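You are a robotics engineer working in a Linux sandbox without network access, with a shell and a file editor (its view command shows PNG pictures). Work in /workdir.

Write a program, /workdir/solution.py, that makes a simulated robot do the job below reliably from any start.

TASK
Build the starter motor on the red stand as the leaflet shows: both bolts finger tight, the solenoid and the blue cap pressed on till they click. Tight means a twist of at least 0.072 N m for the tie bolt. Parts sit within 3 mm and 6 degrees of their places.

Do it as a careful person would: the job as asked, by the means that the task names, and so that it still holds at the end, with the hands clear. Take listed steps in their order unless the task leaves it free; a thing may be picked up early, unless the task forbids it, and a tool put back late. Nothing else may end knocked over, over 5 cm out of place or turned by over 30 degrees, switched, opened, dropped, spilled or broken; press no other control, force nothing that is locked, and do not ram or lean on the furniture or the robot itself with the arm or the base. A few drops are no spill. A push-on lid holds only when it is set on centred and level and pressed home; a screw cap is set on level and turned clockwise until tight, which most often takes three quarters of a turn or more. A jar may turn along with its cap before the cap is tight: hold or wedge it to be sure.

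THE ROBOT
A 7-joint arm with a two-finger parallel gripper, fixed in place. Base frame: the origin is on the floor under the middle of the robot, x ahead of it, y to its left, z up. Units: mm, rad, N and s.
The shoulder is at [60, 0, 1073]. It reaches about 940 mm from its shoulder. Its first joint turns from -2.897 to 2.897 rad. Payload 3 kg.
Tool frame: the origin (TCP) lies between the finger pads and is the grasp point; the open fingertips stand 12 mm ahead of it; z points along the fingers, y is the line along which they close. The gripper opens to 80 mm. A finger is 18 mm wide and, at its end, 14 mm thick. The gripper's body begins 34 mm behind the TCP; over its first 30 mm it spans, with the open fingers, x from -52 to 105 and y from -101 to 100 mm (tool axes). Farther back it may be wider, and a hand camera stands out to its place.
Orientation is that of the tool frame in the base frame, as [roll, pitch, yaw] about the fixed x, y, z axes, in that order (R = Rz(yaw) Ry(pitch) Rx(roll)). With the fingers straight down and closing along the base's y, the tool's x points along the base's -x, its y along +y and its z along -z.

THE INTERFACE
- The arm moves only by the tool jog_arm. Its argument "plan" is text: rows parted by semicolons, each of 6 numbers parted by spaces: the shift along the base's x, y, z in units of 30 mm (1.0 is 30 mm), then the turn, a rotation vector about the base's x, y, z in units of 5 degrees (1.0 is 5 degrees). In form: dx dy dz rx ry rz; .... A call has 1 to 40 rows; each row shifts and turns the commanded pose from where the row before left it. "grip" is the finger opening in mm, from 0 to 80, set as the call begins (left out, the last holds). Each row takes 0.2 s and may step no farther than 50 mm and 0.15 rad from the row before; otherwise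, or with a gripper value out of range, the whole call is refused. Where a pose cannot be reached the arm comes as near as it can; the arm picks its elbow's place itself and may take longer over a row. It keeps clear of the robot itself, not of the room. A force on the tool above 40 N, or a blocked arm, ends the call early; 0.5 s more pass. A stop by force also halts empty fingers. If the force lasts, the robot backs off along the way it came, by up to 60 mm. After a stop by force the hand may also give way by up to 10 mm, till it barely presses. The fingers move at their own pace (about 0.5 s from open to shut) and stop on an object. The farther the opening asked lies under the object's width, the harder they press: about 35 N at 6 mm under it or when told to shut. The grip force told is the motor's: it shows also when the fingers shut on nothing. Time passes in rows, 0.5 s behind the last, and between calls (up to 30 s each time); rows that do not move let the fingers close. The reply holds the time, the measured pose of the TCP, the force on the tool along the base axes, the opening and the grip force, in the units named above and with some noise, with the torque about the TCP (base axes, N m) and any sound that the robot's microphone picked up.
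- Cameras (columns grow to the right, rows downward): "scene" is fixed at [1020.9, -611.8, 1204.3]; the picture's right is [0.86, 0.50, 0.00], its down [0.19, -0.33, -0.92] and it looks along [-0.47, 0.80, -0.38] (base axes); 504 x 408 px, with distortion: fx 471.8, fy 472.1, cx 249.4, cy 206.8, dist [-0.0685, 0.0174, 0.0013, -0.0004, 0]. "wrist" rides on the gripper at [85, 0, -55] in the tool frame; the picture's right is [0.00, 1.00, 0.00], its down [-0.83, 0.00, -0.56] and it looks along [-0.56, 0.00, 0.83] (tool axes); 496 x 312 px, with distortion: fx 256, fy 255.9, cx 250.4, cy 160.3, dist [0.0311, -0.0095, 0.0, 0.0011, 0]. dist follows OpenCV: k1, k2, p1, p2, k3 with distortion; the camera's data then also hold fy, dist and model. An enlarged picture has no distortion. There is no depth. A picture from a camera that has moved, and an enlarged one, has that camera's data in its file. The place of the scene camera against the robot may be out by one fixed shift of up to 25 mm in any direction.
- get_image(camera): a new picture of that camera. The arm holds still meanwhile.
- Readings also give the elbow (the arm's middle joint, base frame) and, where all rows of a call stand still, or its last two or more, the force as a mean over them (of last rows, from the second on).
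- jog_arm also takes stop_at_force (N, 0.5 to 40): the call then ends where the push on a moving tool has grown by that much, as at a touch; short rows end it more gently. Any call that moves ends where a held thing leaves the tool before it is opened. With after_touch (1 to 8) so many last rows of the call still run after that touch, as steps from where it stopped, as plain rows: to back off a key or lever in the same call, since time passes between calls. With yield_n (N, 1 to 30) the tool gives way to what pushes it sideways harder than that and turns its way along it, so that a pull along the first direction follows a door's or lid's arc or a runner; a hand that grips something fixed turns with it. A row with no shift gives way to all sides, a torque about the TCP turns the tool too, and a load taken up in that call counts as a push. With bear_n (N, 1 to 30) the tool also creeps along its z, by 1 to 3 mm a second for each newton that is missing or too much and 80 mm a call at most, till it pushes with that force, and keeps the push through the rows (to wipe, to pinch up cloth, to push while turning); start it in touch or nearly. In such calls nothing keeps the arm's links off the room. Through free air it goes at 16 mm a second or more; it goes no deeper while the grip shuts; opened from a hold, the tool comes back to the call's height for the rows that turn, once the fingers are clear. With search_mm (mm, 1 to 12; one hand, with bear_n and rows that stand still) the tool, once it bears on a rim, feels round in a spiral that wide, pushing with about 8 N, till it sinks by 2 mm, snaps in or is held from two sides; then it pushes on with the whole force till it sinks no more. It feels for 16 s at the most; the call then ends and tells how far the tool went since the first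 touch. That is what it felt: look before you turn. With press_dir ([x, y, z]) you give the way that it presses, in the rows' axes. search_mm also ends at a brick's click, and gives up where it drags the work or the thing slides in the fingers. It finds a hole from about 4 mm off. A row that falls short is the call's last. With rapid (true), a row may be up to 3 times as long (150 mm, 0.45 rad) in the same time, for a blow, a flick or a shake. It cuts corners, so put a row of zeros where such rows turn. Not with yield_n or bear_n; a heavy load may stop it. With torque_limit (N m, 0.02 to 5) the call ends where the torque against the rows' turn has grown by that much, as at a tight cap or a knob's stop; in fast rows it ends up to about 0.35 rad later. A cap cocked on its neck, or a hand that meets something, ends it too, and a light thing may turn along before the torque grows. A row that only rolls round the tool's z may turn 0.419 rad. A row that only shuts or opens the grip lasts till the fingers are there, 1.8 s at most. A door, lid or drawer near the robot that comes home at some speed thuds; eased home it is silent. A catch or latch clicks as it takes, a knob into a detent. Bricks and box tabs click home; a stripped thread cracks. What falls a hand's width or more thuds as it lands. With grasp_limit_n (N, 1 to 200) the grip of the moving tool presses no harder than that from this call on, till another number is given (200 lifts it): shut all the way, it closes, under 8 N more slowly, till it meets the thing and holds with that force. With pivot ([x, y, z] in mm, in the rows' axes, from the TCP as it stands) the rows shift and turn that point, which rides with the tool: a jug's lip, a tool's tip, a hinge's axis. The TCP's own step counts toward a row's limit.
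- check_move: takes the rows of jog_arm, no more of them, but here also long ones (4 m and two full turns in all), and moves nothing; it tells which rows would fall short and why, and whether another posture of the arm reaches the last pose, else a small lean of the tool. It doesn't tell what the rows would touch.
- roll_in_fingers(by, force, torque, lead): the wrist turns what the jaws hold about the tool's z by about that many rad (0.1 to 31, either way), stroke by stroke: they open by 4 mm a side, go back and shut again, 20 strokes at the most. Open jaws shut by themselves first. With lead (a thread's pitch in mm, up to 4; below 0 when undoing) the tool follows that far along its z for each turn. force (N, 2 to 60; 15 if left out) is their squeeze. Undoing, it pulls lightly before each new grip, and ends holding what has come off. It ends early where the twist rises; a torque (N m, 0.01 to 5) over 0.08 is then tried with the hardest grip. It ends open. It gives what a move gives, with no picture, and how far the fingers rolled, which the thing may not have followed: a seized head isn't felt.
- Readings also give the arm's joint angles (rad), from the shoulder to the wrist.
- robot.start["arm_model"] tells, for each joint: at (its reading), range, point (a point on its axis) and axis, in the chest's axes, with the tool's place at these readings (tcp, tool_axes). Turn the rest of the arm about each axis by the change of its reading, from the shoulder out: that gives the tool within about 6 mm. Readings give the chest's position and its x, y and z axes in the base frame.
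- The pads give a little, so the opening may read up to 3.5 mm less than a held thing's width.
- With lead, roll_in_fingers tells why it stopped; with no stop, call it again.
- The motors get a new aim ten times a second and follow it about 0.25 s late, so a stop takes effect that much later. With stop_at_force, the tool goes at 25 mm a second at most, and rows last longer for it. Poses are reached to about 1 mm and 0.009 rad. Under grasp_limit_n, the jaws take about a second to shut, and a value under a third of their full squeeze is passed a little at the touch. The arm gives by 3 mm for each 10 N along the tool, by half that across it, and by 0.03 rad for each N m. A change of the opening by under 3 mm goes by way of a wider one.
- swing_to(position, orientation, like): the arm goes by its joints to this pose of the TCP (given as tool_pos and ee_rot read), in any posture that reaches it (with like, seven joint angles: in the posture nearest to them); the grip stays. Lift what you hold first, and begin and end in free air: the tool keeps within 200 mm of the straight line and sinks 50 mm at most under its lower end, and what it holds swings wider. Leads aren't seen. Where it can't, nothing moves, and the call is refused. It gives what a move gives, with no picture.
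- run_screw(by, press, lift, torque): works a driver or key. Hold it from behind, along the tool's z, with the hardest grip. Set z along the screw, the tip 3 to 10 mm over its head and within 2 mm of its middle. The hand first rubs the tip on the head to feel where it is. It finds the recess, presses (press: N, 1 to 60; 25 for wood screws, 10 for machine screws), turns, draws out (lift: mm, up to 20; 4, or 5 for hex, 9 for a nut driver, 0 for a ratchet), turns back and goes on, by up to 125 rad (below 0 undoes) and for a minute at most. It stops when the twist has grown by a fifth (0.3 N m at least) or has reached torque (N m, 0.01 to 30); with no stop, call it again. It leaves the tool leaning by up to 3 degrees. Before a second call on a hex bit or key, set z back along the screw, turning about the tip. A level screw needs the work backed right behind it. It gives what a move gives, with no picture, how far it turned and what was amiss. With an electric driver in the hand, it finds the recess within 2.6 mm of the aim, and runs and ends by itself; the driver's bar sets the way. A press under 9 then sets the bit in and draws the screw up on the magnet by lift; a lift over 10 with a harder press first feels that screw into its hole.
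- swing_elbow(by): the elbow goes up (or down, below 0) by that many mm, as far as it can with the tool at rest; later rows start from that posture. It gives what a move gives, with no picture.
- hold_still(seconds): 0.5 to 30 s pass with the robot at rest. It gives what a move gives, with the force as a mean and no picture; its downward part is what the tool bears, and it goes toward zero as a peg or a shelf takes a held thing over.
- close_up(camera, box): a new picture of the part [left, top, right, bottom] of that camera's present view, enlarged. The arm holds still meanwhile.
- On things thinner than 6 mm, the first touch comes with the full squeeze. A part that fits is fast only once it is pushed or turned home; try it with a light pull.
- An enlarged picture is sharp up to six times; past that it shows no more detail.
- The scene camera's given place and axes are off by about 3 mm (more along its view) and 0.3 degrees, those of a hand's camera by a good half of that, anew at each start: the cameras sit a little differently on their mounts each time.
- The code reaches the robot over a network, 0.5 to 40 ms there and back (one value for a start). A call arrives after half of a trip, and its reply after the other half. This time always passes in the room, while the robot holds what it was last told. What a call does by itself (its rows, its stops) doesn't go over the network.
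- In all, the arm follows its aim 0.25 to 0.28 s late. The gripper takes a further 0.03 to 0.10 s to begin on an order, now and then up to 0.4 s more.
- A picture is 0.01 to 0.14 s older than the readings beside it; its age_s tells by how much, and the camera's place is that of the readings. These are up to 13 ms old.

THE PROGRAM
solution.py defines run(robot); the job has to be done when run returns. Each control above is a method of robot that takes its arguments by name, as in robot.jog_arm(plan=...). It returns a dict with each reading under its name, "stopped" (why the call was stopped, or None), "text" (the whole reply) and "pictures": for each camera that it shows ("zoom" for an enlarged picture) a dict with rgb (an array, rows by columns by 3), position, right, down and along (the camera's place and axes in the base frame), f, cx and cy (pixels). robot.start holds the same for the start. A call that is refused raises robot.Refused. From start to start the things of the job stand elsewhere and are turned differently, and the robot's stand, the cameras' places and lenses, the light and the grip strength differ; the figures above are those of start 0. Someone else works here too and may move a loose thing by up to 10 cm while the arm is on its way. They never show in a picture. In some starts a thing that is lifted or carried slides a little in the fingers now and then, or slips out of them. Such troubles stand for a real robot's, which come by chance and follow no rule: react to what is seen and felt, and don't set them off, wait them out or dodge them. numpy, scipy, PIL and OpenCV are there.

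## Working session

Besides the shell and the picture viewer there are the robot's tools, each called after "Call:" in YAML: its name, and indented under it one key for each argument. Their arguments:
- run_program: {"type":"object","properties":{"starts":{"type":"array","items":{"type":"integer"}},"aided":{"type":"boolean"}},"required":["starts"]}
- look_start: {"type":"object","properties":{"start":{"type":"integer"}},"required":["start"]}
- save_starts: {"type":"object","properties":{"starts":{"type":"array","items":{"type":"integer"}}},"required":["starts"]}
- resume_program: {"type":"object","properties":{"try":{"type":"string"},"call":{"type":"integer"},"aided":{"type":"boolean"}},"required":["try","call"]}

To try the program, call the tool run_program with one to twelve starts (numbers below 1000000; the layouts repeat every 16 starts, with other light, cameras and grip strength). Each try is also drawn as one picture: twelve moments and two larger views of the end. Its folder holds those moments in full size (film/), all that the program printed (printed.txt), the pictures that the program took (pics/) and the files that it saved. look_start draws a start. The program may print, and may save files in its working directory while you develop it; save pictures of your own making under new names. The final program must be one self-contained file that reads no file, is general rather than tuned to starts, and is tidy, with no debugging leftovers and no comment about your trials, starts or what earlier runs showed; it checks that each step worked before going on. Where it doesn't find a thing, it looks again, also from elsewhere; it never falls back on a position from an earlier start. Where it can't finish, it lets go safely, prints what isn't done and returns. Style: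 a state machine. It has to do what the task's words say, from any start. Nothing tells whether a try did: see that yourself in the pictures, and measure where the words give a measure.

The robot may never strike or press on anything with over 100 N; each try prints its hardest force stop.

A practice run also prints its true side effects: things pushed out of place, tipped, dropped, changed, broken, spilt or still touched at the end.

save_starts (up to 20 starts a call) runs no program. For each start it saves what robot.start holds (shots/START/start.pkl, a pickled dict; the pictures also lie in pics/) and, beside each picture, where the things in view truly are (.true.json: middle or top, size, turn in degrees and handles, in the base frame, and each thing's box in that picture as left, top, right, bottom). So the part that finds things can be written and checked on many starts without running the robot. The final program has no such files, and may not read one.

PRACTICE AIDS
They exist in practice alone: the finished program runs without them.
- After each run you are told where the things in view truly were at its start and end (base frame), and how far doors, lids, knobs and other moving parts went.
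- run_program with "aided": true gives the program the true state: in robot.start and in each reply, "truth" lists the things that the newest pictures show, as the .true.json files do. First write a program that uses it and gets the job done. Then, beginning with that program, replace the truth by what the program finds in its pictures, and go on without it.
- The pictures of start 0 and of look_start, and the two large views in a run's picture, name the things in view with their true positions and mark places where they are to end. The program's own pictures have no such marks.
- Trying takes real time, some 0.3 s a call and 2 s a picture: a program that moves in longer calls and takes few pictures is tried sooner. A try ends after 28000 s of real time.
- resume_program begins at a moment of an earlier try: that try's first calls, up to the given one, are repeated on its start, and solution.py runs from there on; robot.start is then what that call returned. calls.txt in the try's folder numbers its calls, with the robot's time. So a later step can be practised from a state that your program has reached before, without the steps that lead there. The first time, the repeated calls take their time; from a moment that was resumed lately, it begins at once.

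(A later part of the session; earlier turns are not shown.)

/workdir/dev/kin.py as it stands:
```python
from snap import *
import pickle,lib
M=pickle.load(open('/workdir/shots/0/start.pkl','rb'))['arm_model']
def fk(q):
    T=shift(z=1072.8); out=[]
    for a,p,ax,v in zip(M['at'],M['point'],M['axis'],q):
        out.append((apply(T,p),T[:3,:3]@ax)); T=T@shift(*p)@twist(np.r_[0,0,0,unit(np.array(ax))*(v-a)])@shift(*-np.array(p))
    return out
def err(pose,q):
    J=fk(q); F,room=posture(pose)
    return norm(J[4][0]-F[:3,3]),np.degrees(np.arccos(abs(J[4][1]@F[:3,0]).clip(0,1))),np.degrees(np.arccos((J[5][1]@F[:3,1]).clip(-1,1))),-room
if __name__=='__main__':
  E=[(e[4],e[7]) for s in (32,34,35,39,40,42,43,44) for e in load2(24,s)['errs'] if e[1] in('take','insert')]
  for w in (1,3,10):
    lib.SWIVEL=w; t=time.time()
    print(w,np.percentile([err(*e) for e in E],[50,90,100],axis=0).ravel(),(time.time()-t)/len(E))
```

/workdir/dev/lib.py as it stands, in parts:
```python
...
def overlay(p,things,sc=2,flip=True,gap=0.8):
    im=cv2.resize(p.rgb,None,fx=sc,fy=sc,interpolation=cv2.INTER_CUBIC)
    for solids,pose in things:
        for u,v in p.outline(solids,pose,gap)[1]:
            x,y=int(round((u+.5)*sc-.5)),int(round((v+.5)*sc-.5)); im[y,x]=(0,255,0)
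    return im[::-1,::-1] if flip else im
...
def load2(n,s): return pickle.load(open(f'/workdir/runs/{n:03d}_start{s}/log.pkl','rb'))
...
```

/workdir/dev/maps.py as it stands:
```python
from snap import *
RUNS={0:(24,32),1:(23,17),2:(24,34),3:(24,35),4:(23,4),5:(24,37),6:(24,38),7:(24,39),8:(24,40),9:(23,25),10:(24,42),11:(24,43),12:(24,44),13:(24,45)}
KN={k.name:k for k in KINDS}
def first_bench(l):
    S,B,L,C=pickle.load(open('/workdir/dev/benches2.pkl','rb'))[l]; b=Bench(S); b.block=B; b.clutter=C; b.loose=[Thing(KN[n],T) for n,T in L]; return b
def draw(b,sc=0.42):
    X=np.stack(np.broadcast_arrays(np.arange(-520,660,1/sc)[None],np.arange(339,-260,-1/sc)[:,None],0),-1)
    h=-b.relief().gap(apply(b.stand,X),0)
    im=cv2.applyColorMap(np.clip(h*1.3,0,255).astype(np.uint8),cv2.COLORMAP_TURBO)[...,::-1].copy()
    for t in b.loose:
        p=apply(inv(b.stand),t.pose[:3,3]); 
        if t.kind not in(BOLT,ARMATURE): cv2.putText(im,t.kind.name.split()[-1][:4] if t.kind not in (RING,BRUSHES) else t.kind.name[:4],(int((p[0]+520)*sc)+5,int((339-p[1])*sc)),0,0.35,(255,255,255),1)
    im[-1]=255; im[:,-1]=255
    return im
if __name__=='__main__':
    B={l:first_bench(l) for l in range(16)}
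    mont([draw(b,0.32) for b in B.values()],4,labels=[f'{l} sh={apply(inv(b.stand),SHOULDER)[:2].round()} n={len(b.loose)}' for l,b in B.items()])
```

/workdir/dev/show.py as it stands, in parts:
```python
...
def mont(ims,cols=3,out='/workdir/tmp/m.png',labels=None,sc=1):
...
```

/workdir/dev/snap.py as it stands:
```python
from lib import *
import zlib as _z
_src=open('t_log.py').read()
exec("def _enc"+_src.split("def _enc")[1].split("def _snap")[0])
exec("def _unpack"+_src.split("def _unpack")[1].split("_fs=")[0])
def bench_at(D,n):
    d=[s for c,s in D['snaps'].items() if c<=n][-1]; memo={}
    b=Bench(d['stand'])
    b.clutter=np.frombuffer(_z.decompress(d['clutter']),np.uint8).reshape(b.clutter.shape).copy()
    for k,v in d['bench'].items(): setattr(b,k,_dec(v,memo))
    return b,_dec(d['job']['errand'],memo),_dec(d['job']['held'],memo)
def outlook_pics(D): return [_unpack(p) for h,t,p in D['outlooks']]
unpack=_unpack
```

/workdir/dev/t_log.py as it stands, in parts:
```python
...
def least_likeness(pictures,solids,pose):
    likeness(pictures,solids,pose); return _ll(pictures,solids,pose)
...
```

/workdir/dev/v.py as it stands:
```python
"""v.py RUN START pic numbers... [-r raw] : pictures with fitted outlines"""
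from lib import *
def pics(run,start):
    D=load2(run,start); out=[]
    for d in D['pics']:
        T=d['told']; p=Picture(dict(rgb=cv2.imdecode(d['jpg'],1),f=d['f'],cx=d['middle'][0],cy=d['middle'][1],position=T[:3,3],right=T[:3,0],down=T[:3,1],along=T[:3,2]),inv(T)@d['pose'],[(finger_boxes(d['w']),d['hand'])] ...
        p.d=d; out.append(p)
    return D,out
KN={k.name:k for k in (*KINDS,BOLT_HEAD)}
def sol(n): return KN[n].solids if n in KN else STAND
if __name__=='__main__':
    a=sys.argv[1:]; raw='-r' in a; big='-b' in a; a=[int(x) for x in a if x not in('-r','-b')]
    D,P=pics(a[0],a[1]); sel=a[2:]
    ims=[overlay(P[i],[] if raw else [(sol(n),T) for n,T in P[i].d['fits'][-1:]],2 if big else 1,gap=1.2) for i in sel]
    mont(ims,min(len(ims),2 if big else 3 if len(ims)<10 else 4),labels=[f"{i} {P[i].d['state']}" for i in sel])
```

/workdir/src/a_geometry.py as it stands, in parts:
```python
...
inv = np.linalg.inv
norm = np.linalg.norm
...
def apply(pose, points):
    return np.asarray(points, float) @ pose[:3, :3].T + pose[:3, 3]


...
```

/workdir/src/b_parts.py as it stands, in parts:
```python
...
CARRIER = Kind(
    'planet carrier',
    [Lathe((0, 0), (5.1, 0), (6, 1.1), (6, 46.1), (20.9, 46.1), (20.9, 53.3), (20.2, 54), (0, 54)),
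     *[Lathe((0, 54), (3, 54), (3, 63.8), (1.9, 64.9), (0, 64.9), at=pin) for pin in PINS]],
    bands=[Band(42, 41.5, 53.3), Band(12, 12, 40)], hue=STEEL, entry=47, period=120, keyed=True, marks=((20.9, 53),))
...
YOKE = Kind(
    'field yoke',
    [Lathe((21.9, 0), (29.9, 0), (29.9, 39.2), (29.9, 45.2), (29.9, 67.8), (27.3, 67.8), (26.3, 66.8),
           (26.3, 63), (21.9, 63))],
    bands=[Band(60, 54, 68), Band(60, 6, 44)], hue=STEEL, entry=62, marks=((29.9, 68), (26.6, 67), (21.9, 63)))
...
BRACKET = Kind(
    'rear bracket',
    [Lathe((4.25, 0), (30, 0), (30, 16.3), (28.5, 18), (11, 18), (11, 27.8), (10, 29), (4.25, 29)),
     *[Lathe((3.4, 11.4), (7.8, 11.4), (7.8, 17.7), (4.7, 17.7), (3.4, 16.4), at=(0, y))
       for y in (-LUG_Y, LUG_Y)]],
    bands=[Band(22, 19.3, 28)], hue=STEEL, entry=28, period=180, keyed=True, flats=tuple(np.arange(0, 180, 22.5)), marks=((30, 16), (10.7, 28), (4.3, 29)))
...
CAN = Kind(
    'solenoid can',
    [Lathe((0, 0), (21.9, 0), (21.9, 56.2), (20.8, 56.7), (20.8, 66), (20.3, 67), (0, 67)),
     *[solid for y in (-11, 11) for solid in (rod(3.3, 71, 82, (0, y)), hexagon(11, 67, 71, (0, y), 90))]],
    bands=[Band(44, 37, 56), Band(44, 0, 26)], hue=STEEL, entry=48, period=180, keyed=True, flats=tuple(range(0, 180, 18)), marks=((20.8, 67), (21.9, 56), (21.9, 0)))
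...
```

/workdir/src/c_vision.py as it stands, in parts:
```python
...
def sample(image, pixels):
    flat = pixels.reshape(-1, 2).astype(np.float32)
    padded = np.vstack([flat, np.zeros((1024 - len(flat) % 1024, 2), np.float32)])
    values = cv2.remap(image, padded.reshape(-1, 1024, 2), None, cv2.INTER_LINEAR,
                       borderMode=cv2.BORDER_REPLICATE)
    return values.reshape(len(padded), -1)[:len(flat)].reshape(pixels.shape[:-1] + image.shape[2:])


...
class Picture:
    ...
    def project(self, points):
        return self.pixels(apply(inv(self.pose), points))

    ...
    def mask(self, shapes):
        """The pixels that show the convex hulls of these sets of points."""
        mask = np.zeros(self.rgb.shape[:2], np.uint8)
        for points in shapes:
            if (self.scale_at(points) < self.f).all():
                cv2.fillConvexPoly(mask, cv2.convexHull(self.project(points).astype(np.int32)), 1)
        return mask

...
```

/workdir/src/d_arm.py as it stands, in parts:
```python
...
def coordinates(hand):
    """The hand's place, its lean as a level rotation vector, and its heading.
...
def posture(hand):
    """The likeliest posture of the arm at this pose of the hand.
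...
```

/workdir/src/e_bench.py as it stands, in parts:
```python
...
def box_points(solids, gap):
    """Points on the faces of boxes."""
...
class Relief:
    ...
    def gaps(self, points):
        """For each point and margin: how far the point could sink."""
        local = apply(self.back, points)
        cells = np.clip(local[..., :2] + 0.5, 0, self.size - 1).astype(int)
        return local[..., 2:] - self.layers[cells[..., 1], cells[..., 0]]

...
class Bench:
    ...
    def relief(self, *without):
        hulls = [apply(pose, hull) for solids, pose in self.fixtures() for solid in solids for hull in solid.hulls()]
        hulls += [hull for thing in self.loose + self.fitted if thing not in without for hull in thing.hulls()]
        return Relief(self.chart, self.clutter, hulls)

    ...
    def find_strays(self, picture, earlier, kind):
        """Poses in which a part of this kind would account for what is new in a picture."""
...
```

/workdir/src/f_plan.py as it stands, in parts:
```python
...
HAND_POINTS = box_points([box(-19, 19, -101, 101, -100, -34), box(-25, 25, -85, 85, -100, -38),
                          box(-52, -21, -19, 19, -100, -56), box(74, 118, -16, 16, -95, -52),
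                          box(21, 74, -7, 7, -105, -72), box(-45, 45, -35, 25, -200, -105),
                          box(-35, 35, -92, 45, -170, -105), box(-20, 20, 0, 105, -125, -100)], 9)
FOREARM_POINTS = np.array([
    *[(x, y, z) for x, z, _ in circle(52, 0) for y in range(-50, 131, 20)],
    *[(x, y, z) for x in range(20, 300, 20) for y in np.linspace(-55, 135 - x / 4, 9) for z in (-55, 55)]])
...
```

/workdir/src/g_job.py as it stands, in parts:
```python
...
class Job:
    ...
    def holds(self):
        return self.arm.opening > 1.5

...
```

View /workdir/tmp/m.png

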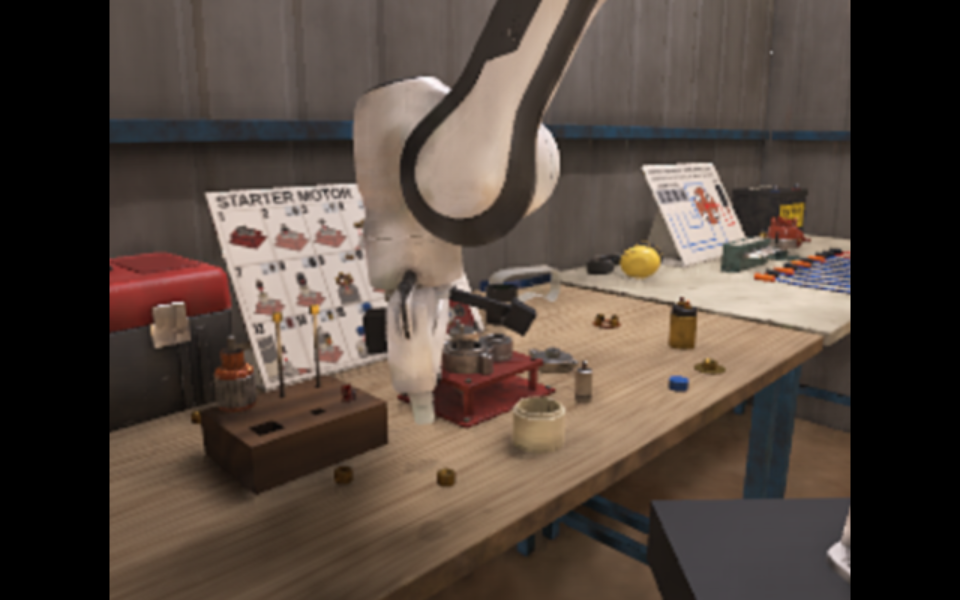

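```bash
cd /workdir/dev; grep -l "tool box" ../shots/*/pics/*.true.json | head -5; python3 - <<'P'
from maps import *
import json
for f in glob.glob('/workdir/shots/*/pics/*.true.json')[:400]:
    s=open(f).read()
    if 'tool box' in s:
        d=json.loads(s); print(f,[t for t in (d if isinstance(d,list) else d['things']) if 'tool box' in t['name']]); break
ims=[];lab=[]
for run in (27,30):
  for d in sorted(glob.glob(f'/workdir/runs/{run:03d}_start*')):
    s=int(d.split('start')[1]); D=load2(run,s); b,e,h=bench_at(D,next(c for c,x in D['snaps'].items() if x['state'] in('choose','locate'))); P=outlook_pics(D)
    X=apply(b.stand,np.stack(np.broadcast_arrays(np.arange(-550,-170,1.)[None],np.arange(290,170,-1.)[:,None],0),-1))
    best=np.zeros(X.shape,np.uint8)
    for p in P:
        px=p.project(X); im=sample(p.rgb,px)*(p.holds(px)&(sample(p.mask([apply(p.screens[0][1],box_points([f],500)) for f in p.screens[0][0]]),px)==0))[...,None]
        m=im[...,1]>best[...,1]; best[m]=im[m]
    for x in range(380):
        c=b.clutter[:,x+10]==175
        if c.any() and x%3==0 and 0<=290-(c.argmax()-260)<120: best[290-(c.argmax()-260),x]=(0,255,0)
    best[60,::6]=(255,255,0)
    ims.append(best); lab.append(f'{s} L{s%16}')
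mont(ims,4,labels=lab)
P
```

```text
(no output)
```

View /workdir/tmp/m.png

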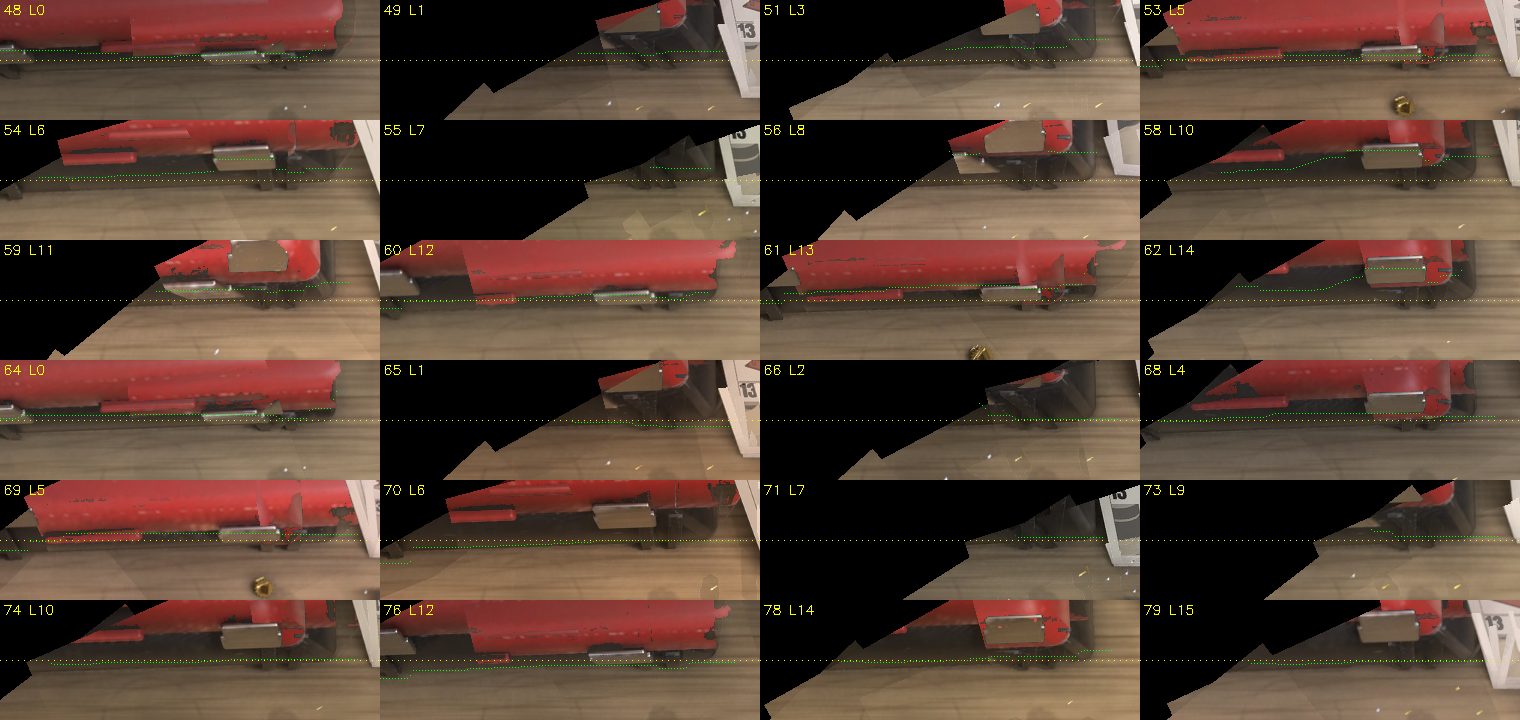

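```bash
cd /workdir/dev; python3 - <<'P'
from maps import *
for d in sorted(glob.glob('/workdir/runs/0[23]*_start*')):
    run,s=int(d.split('/')[-1][:3]),int(d.split('start')[1])
    try: D=load2(run,s); S=list(D['snaps'].values())[-1]['stand']; E=D['errs']
    except Exception: continue
    out=[]
    for e in E:
        p=apply(inv(S)@e[4],HAND_POINTS); m=(p[:,0]<-205)&(p[:,2]<205)
        if m.any() and p[m,1].max()>212: i=np.nonzero(m)[0][p[m,1].argmax()]; out.append((e[0],e[1],e[2],p[i].round(),HAND_POINTS[i].round(),apply(inv(S),e[4][:3,3]).round()))
    for o in out[:7]: print(run,s,s%16,*o)
for l in range(16):
    b=first_bench(l); print(l,[(t.kind.name[-7:],*apply(inv(b.stand),t.middle)[:2].round().astype(int).tolist()) for t in b.loose if apply(inv(b.stand),t.middle)[1]>140])
P
```

```text
24 32 0 106 approach False [-209.  231.  139.] [100. -16. -52.] [-245.  136.   87.]
24 32 0 108 take False [-209.  231.  129.] [100. -16. -52.] [-245.  136.   77.]
24 32 0 109 take False [-205.  240.  129.] [109. -16. -52.] [-245.  137.   77.]
24 32 0 110 take False [-209.  233.  114.] [100. -16. -52.] [-245.  138.   61.]
24 32 0 111 take False [-209.  233.  114.] [100. -16. -52.] [-245.  138.   61.]
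27 48 0 76 approach False [-210.  251.  139.] [118. -16. -52.] [-245.  137.   86.]
27 48 0 78 take False [-209.  250.  129.] [118. -16. -52.] [-245.  137.   77.]
27 48 0 79 take True [-208.  251.  126.] [118. -16. -52.] [-245.  138.   73.]
27 48 0 80 back_off False [-209.  252.  126.] [118. -16. -52.] [-245.  138.   74.]
27 48 0 81 back_off False [-211.  252.  141.] [118. -16. -52.] [-246.  138.   88.]
27 48 0 82 locate False [-211.  252.  195.] [118. -16. -52.] [-246.  138.  143.]
27 48 0 87 approach False [-250.  221.  204.] [ -45.   25. -131.] [-246.  139.   89.]
27 58 10 162 locate False [-260.  227.  204.] [  35.  -92. -105.] [-211.  137.  103.]
27 58 10 164 locate False [-260.  227.  204.] [  35.  -92. -105.] [-211.  137.  103.]
27 58 10 165 approach False [-279.  218.  199.] [  19. -101.  -59.] [-211.  139.  142.]
27 60 12 189 locate False [-205.  232.  191.] [ 83. -16. -95.] [-214.  139.  104.]
27 60 12 191 locate False [-206.  232.  190.] [ 83. -16. -95.] [-215.  139.  104.]
27 61 13 191 locate False [-336.  221.  163.] [-52.  19. -56.] [-329.  172.  102.]
27 61 13 193 locate False [-336.  221.  163.] [-52.  19. -56.] [-329.  172.  102.]
27 61 13 194 approach False [-335.  228.  140.] [ -52.   19. -100.] [-328.  173.   40.]
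27 61 13 196 take False [-338.  227.   86.] [-52.  19. -56.] [-331.  172.   29.]
27 61 13 197 take False [-337.  227.   86.] [-52.  19. -56.] [-329.  172.   30.]
27 61 13 198 take False [-337.  227.   77.] [-52.  19. -56.] [-329.  172.   20.]
27 61 13 199 take False [-337.  227.   76.] [-52.  19. -56.] [-329.  172.   20.]
27 62 14 170 locate False [-325.  226.  205.] [109.  16. -52.] [-287.  127.  145.]
27 62 14 171 locate False [-329.  232.  163.] [118.  16. -52.] [-286.  126.  103.]
27 62 14 173 locate False [-329.  233.  164.] [118.  16. -52.] [-286.  126.  103.]
27 62 14 174 approach True [-331.  251.  188.] [118. -16. -52.] [-325.  155.  101.]
27 62 14 176 locate False [-315.  238.  164.] [118.  16. -52.] [-289.  126.  103.]
27 62 14 178 locate False [-316.  238.  164.] [118.  16. -52.] [-289.  126.  103.]
27 62 14 179 approach False [-316.  237.  197.] [118.  16. -52.] [-290.  125.  137.]
30 64 0 75 approach False [-206.  236.  197.] [100. -16. -69.] [-245.  136.  137.]
30 64 0 76 approach False [-205.  237.  164.] [100. -16. -86.] [-245.  136.   87.]
30 64 0 78 take False [-205.  237.  146.] [100. -16. -78.] [-245.  136.   77.]
30 64 0 79 take False [-205.  239.  163.] [100. -16. -95.] [-245.  137.   77.]
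30 64 0 80 take False [-205.  238.  151.] [100. -16. -95.] [-245.  137.   65.]
30 64 0 81 take False [-205.  238.  151.] [100. -16. -95.] [-245.  137.   65.]
30 66 2 106 rake False [-252.  224.  201.] [  19. -101.  -34.] [-199.  144.  150.]
30 66 2 107 rake False [-251.  223.  113.] [  19. -101.  -34.] [-199.  143.   62.]
30 66 2 108 rake False [-253.  224.   95.] [  19. -101.  -34.] [-200.  144.   44.]
30 66 2 109 rake False [-222.  220.   96.] [  19. -101.  -34.] [-170.  141.   44.]
30 66 2 110 rake False [-222.  220.  116.] [  19. -101.  -34.] [-169.  141.   65.]
30 69 5 199 locate False [-304.  235.  202.] [-52.  19. -56.] [-286.  179.  150.]
30 69 5 202 approach False [-375.  232.  197.] [-19. 101. -34.] [-286.  181.  162.]
30 69 5 203 approach True [-286.  232.  203.] [-52.  19. -56.] [-286.  182.  142.]
30 69 5 205 locate False [-380.  218.  199.] [-19. 101. -34.] [-293.  166.  161.]
30 69 5 206 locate False [-381.  218.  199.] [-19. 101. -34.] [-293.  166.  161.]
30 69 5 207 locate False [-380.  217.  140.] [-19. 101. -34.] [-293.  166.  102.]
30 69 5 209 approach False [-330.  232.  195.] [-52.  19. -56.] [-310.  183.  137.]
30 74 10 202 locate False [-275.  219.  202.] [  19. -101. -100.] [-210.  138.  104.]
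30 74 10 204 approach False [-278.  217.  202.] [  19. -101.  -75.] [-210.  138.  129.]
30 74 10 206 approach False [-282.  218.  138.] [  35.  -92. -105.] [-211.  139.   41.]
30 74 10 208 take False [-282.  218.  130.] [  35.  -92. -105.] [-211.  139.   32.]
30 74 10 209 take False [-282.  217.  117.] [  35.  -92. -105.] [-211.  139.   20.]
30 74 10 210 take False [-282.  217.  117.] [  35.  -92. -105.] [-211.  139.   20.]
0 []
1 []
2 [('sh ring', 205, 171)]
3 []
4 [('et gear', -55, 156)]
5 [('ld yoke', 316, 235), ('carrier', -147, 152), ('n drive', -55, 156), ('et gear', -285, 182)]
6 [('et gear', -45, 154), ('bracket', 371, 143)]
7 [('carrier', -155, 143), ('et gear', 33, 158)]
8 []
9 [('et gear', 7, 170)]
10 [('oid can', 328, 154), ('carrier', -92, 157)]
11 [('carrier', 2, 149)]
12 [('et gear', -214, 141)]
13 [('oid can', 347, 142), ('et gear', -329, 172)]
14 [('oid can', 230, 145), ('et gear', -296, 141)]
15 [('lue cap', 295, 188), ('n drive', -120, 144)]
```

```bash
cd /workdir/dev; sed -n '/HARNESS drops planet/,/GAVE/p' ../runs/030_start65/log.txt | cut -c1-150 | tail -22;  python3 - <<'P'
from v import *
from snap import *
D,P=pics(30,65); ims=[]
for i,p in enumerate(P):
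    if p.d['state']=='examine' and p.d['n']<140:
        T=max((T for n,T in p.d['fits']),key=lambda T:least_likeness([p],CARRIER.solids,T)); ims.append(overlay(p,[(CARRIER.solids,T)],2))
mont(ims,2)
D=load2(30,78); b,e,h=bench_at(D,336)
from kin import fk
for x in D['errs']:
    if x[0] in (330,336):
        H=x[4]; R=b.relief(e.part); print(x[0],np.degrees(x[7]).round(),coordinates(H)[3:].round(),apply(inv(b.stand),H[:3,3]).round())
        J=fk(x[7]); F=posture(H)[0]; print('wrist',apply(inv(b.stand),[J[4][0],F[:3,3]]).round(),J[4][1],F[:3,0],J[5][1],F[:3,1])
        for nm,pts in (('hand',apply(H,HAND_POINTS)),('fore',apply(posture(H)[0],FOREARM_POINTS))):
            g=R.gaps(pts); print(nm,g.min(0).round(),[apply(inv(b.stand),pts[g[:,k].argmin()]).round() for k in (3,5)],[apply(inv(H),pts[g[:,k].argmin()]).round() for k in (3,5)])
print([(t.kind.name,apply(inv(b.stand),t.middle).round(),apply(inv(H),t.middle).round()) for t in b.loose if t.kind in (YOKE,BRACKET,CAN)])
P
```

```text
    #110 jog_arm 18 {} t=194.2 p=[644.5, 133.8, 899.9] F=[-0.1, 0.4, -1.1] w=41.1 g=29.9 
    #111 jog_arm 2 {'grip': 49.1} t=195.1 p=[654.6, 115.9, 899.9] F=[0.2, 0.2, 0.4] w=49.7 g=0.1 
    #112 jog_arm 2 {'grip': 0.0} t=196.3 p=[654.7, 116.4, 900.1] F=[-0.1, -0.1, -0.6] w=0.1 g=17.5 
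LOSE planet carrier call=112 cpu=38 real=240
    #113 jog_arm 2 {'grip': 10.1} t=197.4 p=[654.7, 116.4, 900.1] F=[0.0, 0.0, 0.1] w=10.2 g=0.0 
    #114 jog_arm 9 {} t=199.8 p=[656.3, 117.8, 939.8] F=[-0.8, -0.4, 0.3] w=10.2 g=0.1 
  AGAIN the part was lost
EXAMINE planet carrier call=114 cpu=38 real=242
SCAN planet carrier call=114 cpu=38 real=242
  strays [(0.39, [-10, -23, 16], 72), (0.37, [-2, -19, 16], 72), (0.36, [-17, -25, 16], 72)]
EXAMINE planet carrier call=125 cpu=59 real=328
  best 13 0.39 stand[5.54 -49.63 5.35 -0.00 71.68 121.04] lean 72 of 0.37/72 0.36/72 0.32/136 0.32/72 0.32/136
    #126 jog_arm 40 {'grip': 80.0} t=250.8 p=[664.2, 99.7, 895.6] F=[0.0, -0.2, -0.8] w=79.8 g=0.2 
    #127 jog_arm 6 {'grip': 80.0} t=252.5 p=[659.8, 94.9, 884.0] F=[-1.1, 1.0, 0.2] w=79.8 g=0.0 
    #129 jog_arm 23 {'grip': 80.0} t=258.2 p=[658.2, 101.8, 884.8] F=[-0.1, 0.0, 0.2] w=79.8 g=0.0 
  best 15 0.52 stand[-57.00 -15.31 5.53 69.18 28.10 119.35] lean 72 of 0.49/72 0.42/71 0.22/179 0.22/179 0.18/179
CHOOSE planet carrier call=130 cpu=63 real=350
PUT_BACK planet carrier call=130 cpu=66 real=358
LET_GO planet carrier call=130 cpu=66 real=358
    #131 jog_arm 2 {'grip': 80.0} t=265.0 p=[658.2, 101.8, 884.8] F=[0.1, 0.2, -0.8] w=79.8 g=0.1 
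    #132 jog_arm 22 {} t=269.9 p=[658.4, 99.8, 1068.0] F=[-0.4, 0.8, -0.6] w=79.8 g=0.1 
  AGAIN GAVE UP the hand cannot get at the part
330 [-29.  43.  10. 113.  83.  91.  24.] [  92.  -25. -105.] [ 63.  -4. 128.]
wrist [[259. -94. 189.]
 [259. -94. 190.]] [ 0.41 -0.05 -0.91] [-0.36  0.18  0.91] [ 0.87 -0.28  0.41] [ 0.87 -0.28  0.4 ]
hand [ 48.  46.  44.  30.  25.   2. -28. -76.] [array([242., -89.,  65.]), array([107., -35.,  71.])] [array([ -45.,  -35., -200.]), array([-52., -19., -56.])]
fore [105.  96.  93.  90.  82.  74.  62.  44.] [array([ 235., -114.,  125.]), array([ 255., -119.,  122.])] [array([  14.,  -61., -195.]), array([  14.,  -60., -216.])]
336 [-28.  51.   9. 101.  72.  98.  28.] [ 95.  -5. -93.] [ 64.   3. 113.]
wrist [[275. -51. 170.]
 [274. -52. 170.]] [ 0.48 -0.08 -0.87] [-0.48  0.06  0.87] [ 0.87 -0.09  0.48] [ 0.87 -0.09  0.49]
hand [  5.  -6. -21. -24. -29. -37. -49. -91.] [array([260.,  18.,  50.]), array([259.,   1.,  50.])] [array([ -45.,   25., -200.]), array([ -45.,    8., -200.])]
fore [95. 90. 88. 78. 70. 62. 40. 13.] [array([262.,  17., 152.]), array([282.,  17., 149.])] [array([  57.,   26., -193.]), array([  56.,   26., -213.])]
[('field yoke', array([260.,  51.,  34.]), array([ -62.,   58., -199.])), ('rear bracket', array([ 243., -104.,   14.]), array([ -80.,  -98., -193.])), ('solenoid can', array([229., 145.,  41.]), array([ -59.,  150., -163.]))]
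```

View /workdir/tmp/m.png

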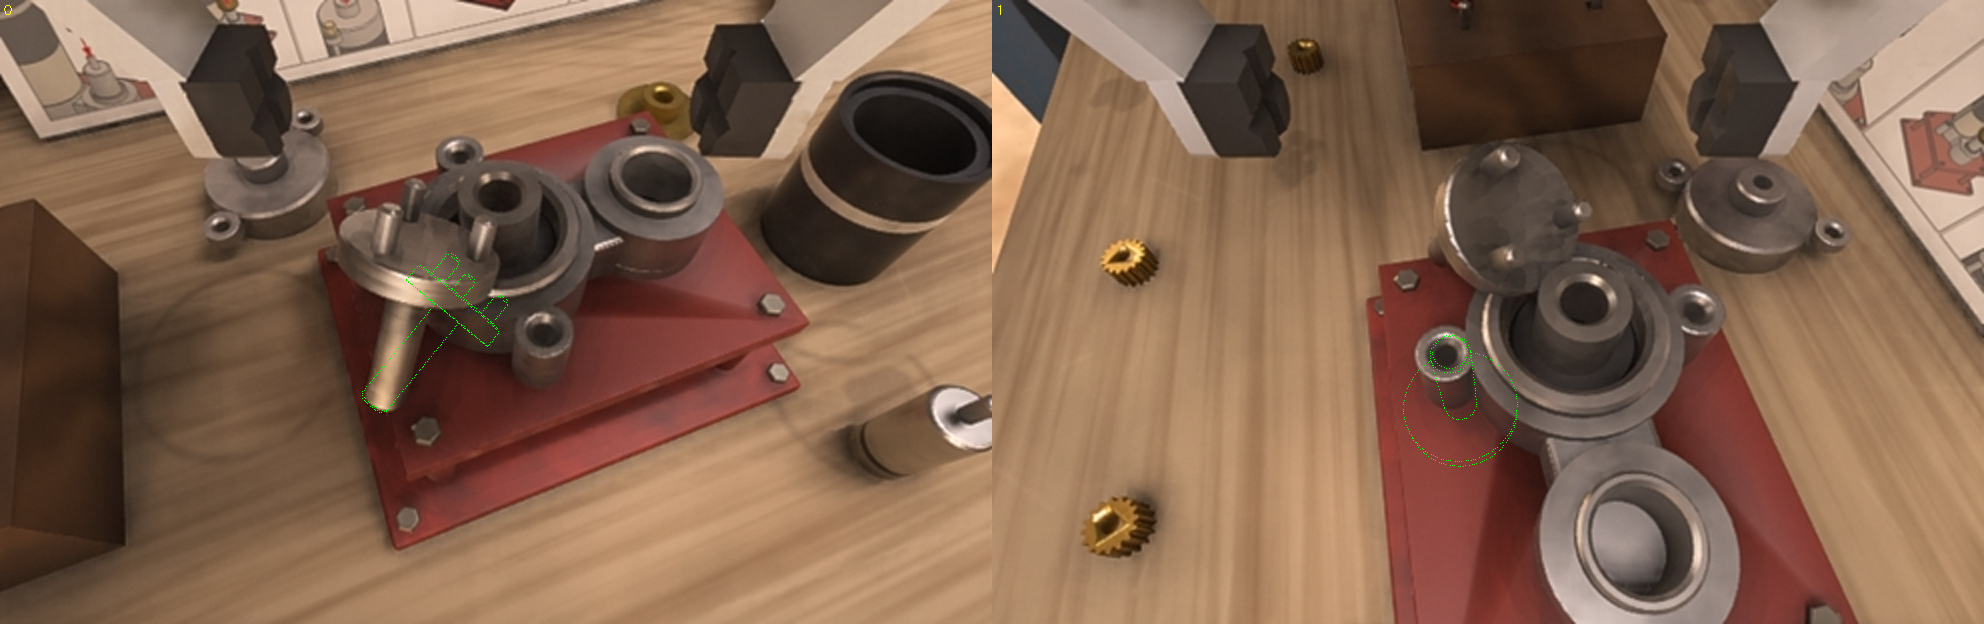

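```bash
cd /workdir/dev; cp -r ../src ../tmp/src_v4; cat > ds.py <<'P'
"""the searches for lost parts in some runs"""
from v import *
from snap import *
def cases(runs=(27,30)):
    for run in runs:
        for d in sorted(glob.glob(f'/workdir/runs/{run:03d}_start*')):
            s=int(d.split('start')[1]); D=load2(run,s); import re
            loses=[int(m) for m in re.findall(r'LOSE .* call=(\d+)',open(d+'/log.txt').read())]
            for a,b_ in zip(loses,loses[1:]+[9999]):
                sc=[x for x in D['scans'] if a<=x[0]<b_]
                ends=[c for c,x in D['snaps'].items() if a<c<=b_ and x['state'] not in('lose','examine')]
                first=next(c for c,x in D['snaps'].items() if c>=a and x['state']=='examine')
                yield dict(run=run,start=s,D=D,call=a,first=first,scans=[x for x in sc if not ends or x[0]<=ends[0]],end=ends[0] if ends else None)
if __name__=='__main__':
    ims=[];lab=[]
    for c in cases((30,)):
        if f"{c['start']}:{c['call']}" not in sys.argv[1:]: print(f"{c['start']}:{c['call']}",len(c['scans']),end='; '); continue
        D=c['D']; b,e,h=bench_at(D,c['first']); O=outlook_pics(D)
        for n,p,i,k in c['scans'][:5]:
            p=unpack(p); b.find_strays(p,O[i],KN[k]); im=p.rgb.copy(); m=norm(p.edges,axis=2)[...,None]; ims.append(cv2.resize((im*(1-m)*0.8+m*(0,255,0)).astype(np.uint8)[::-1,::-1],None,fx=.75,fy=.75)); lab.append(f"{c['start']}:{c['call']} {k}")
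    mont(ims,5,labels=lab)
P
python3 ds.py 65:112 74:274 68:121 73:629 73:374 66:89 2>&1 | tail -3
```

```text
64:84 5; 64:132 0; 64:168 0; 64:252 5; 64:300 5; 64:329 0; 65:142 5; 65:195 5; 66:87 5; 66:110 5; 66:185 5; 66:600 5; 66:654 5; 68:149 5; 68:200 5; 69:91 5; 69:232 5; 69:276 5; 69:298 5; 69:323 5; 69:347 5; 70:108 0; 70:165 5; 70:219 5; 71:113 5; 71:276 5; 71:300 0; 71:309 0; 71:359 5; 71:580 5; 73:285 0; 73:302 5; 73:410 0; 73:470 0; 73:576 5; 74:92 5; 74:507 15; 74:575 5; 74:625 40; 76:90 0; 76:98 0; 76:104 0; 76:110 0; 76:116 0; 76:122 0; 76:128 0; 76:134 0; 76:140 0; 76:146 0; 76:152 0; 76:158 0; 76:164 0; 76:179 5; 76:235 5; 78:120 0; 78:226 5; 78:275 5; 78:301 5; 79:92 5; 79:143 5; 79:551 5; 79:602 5; 
```

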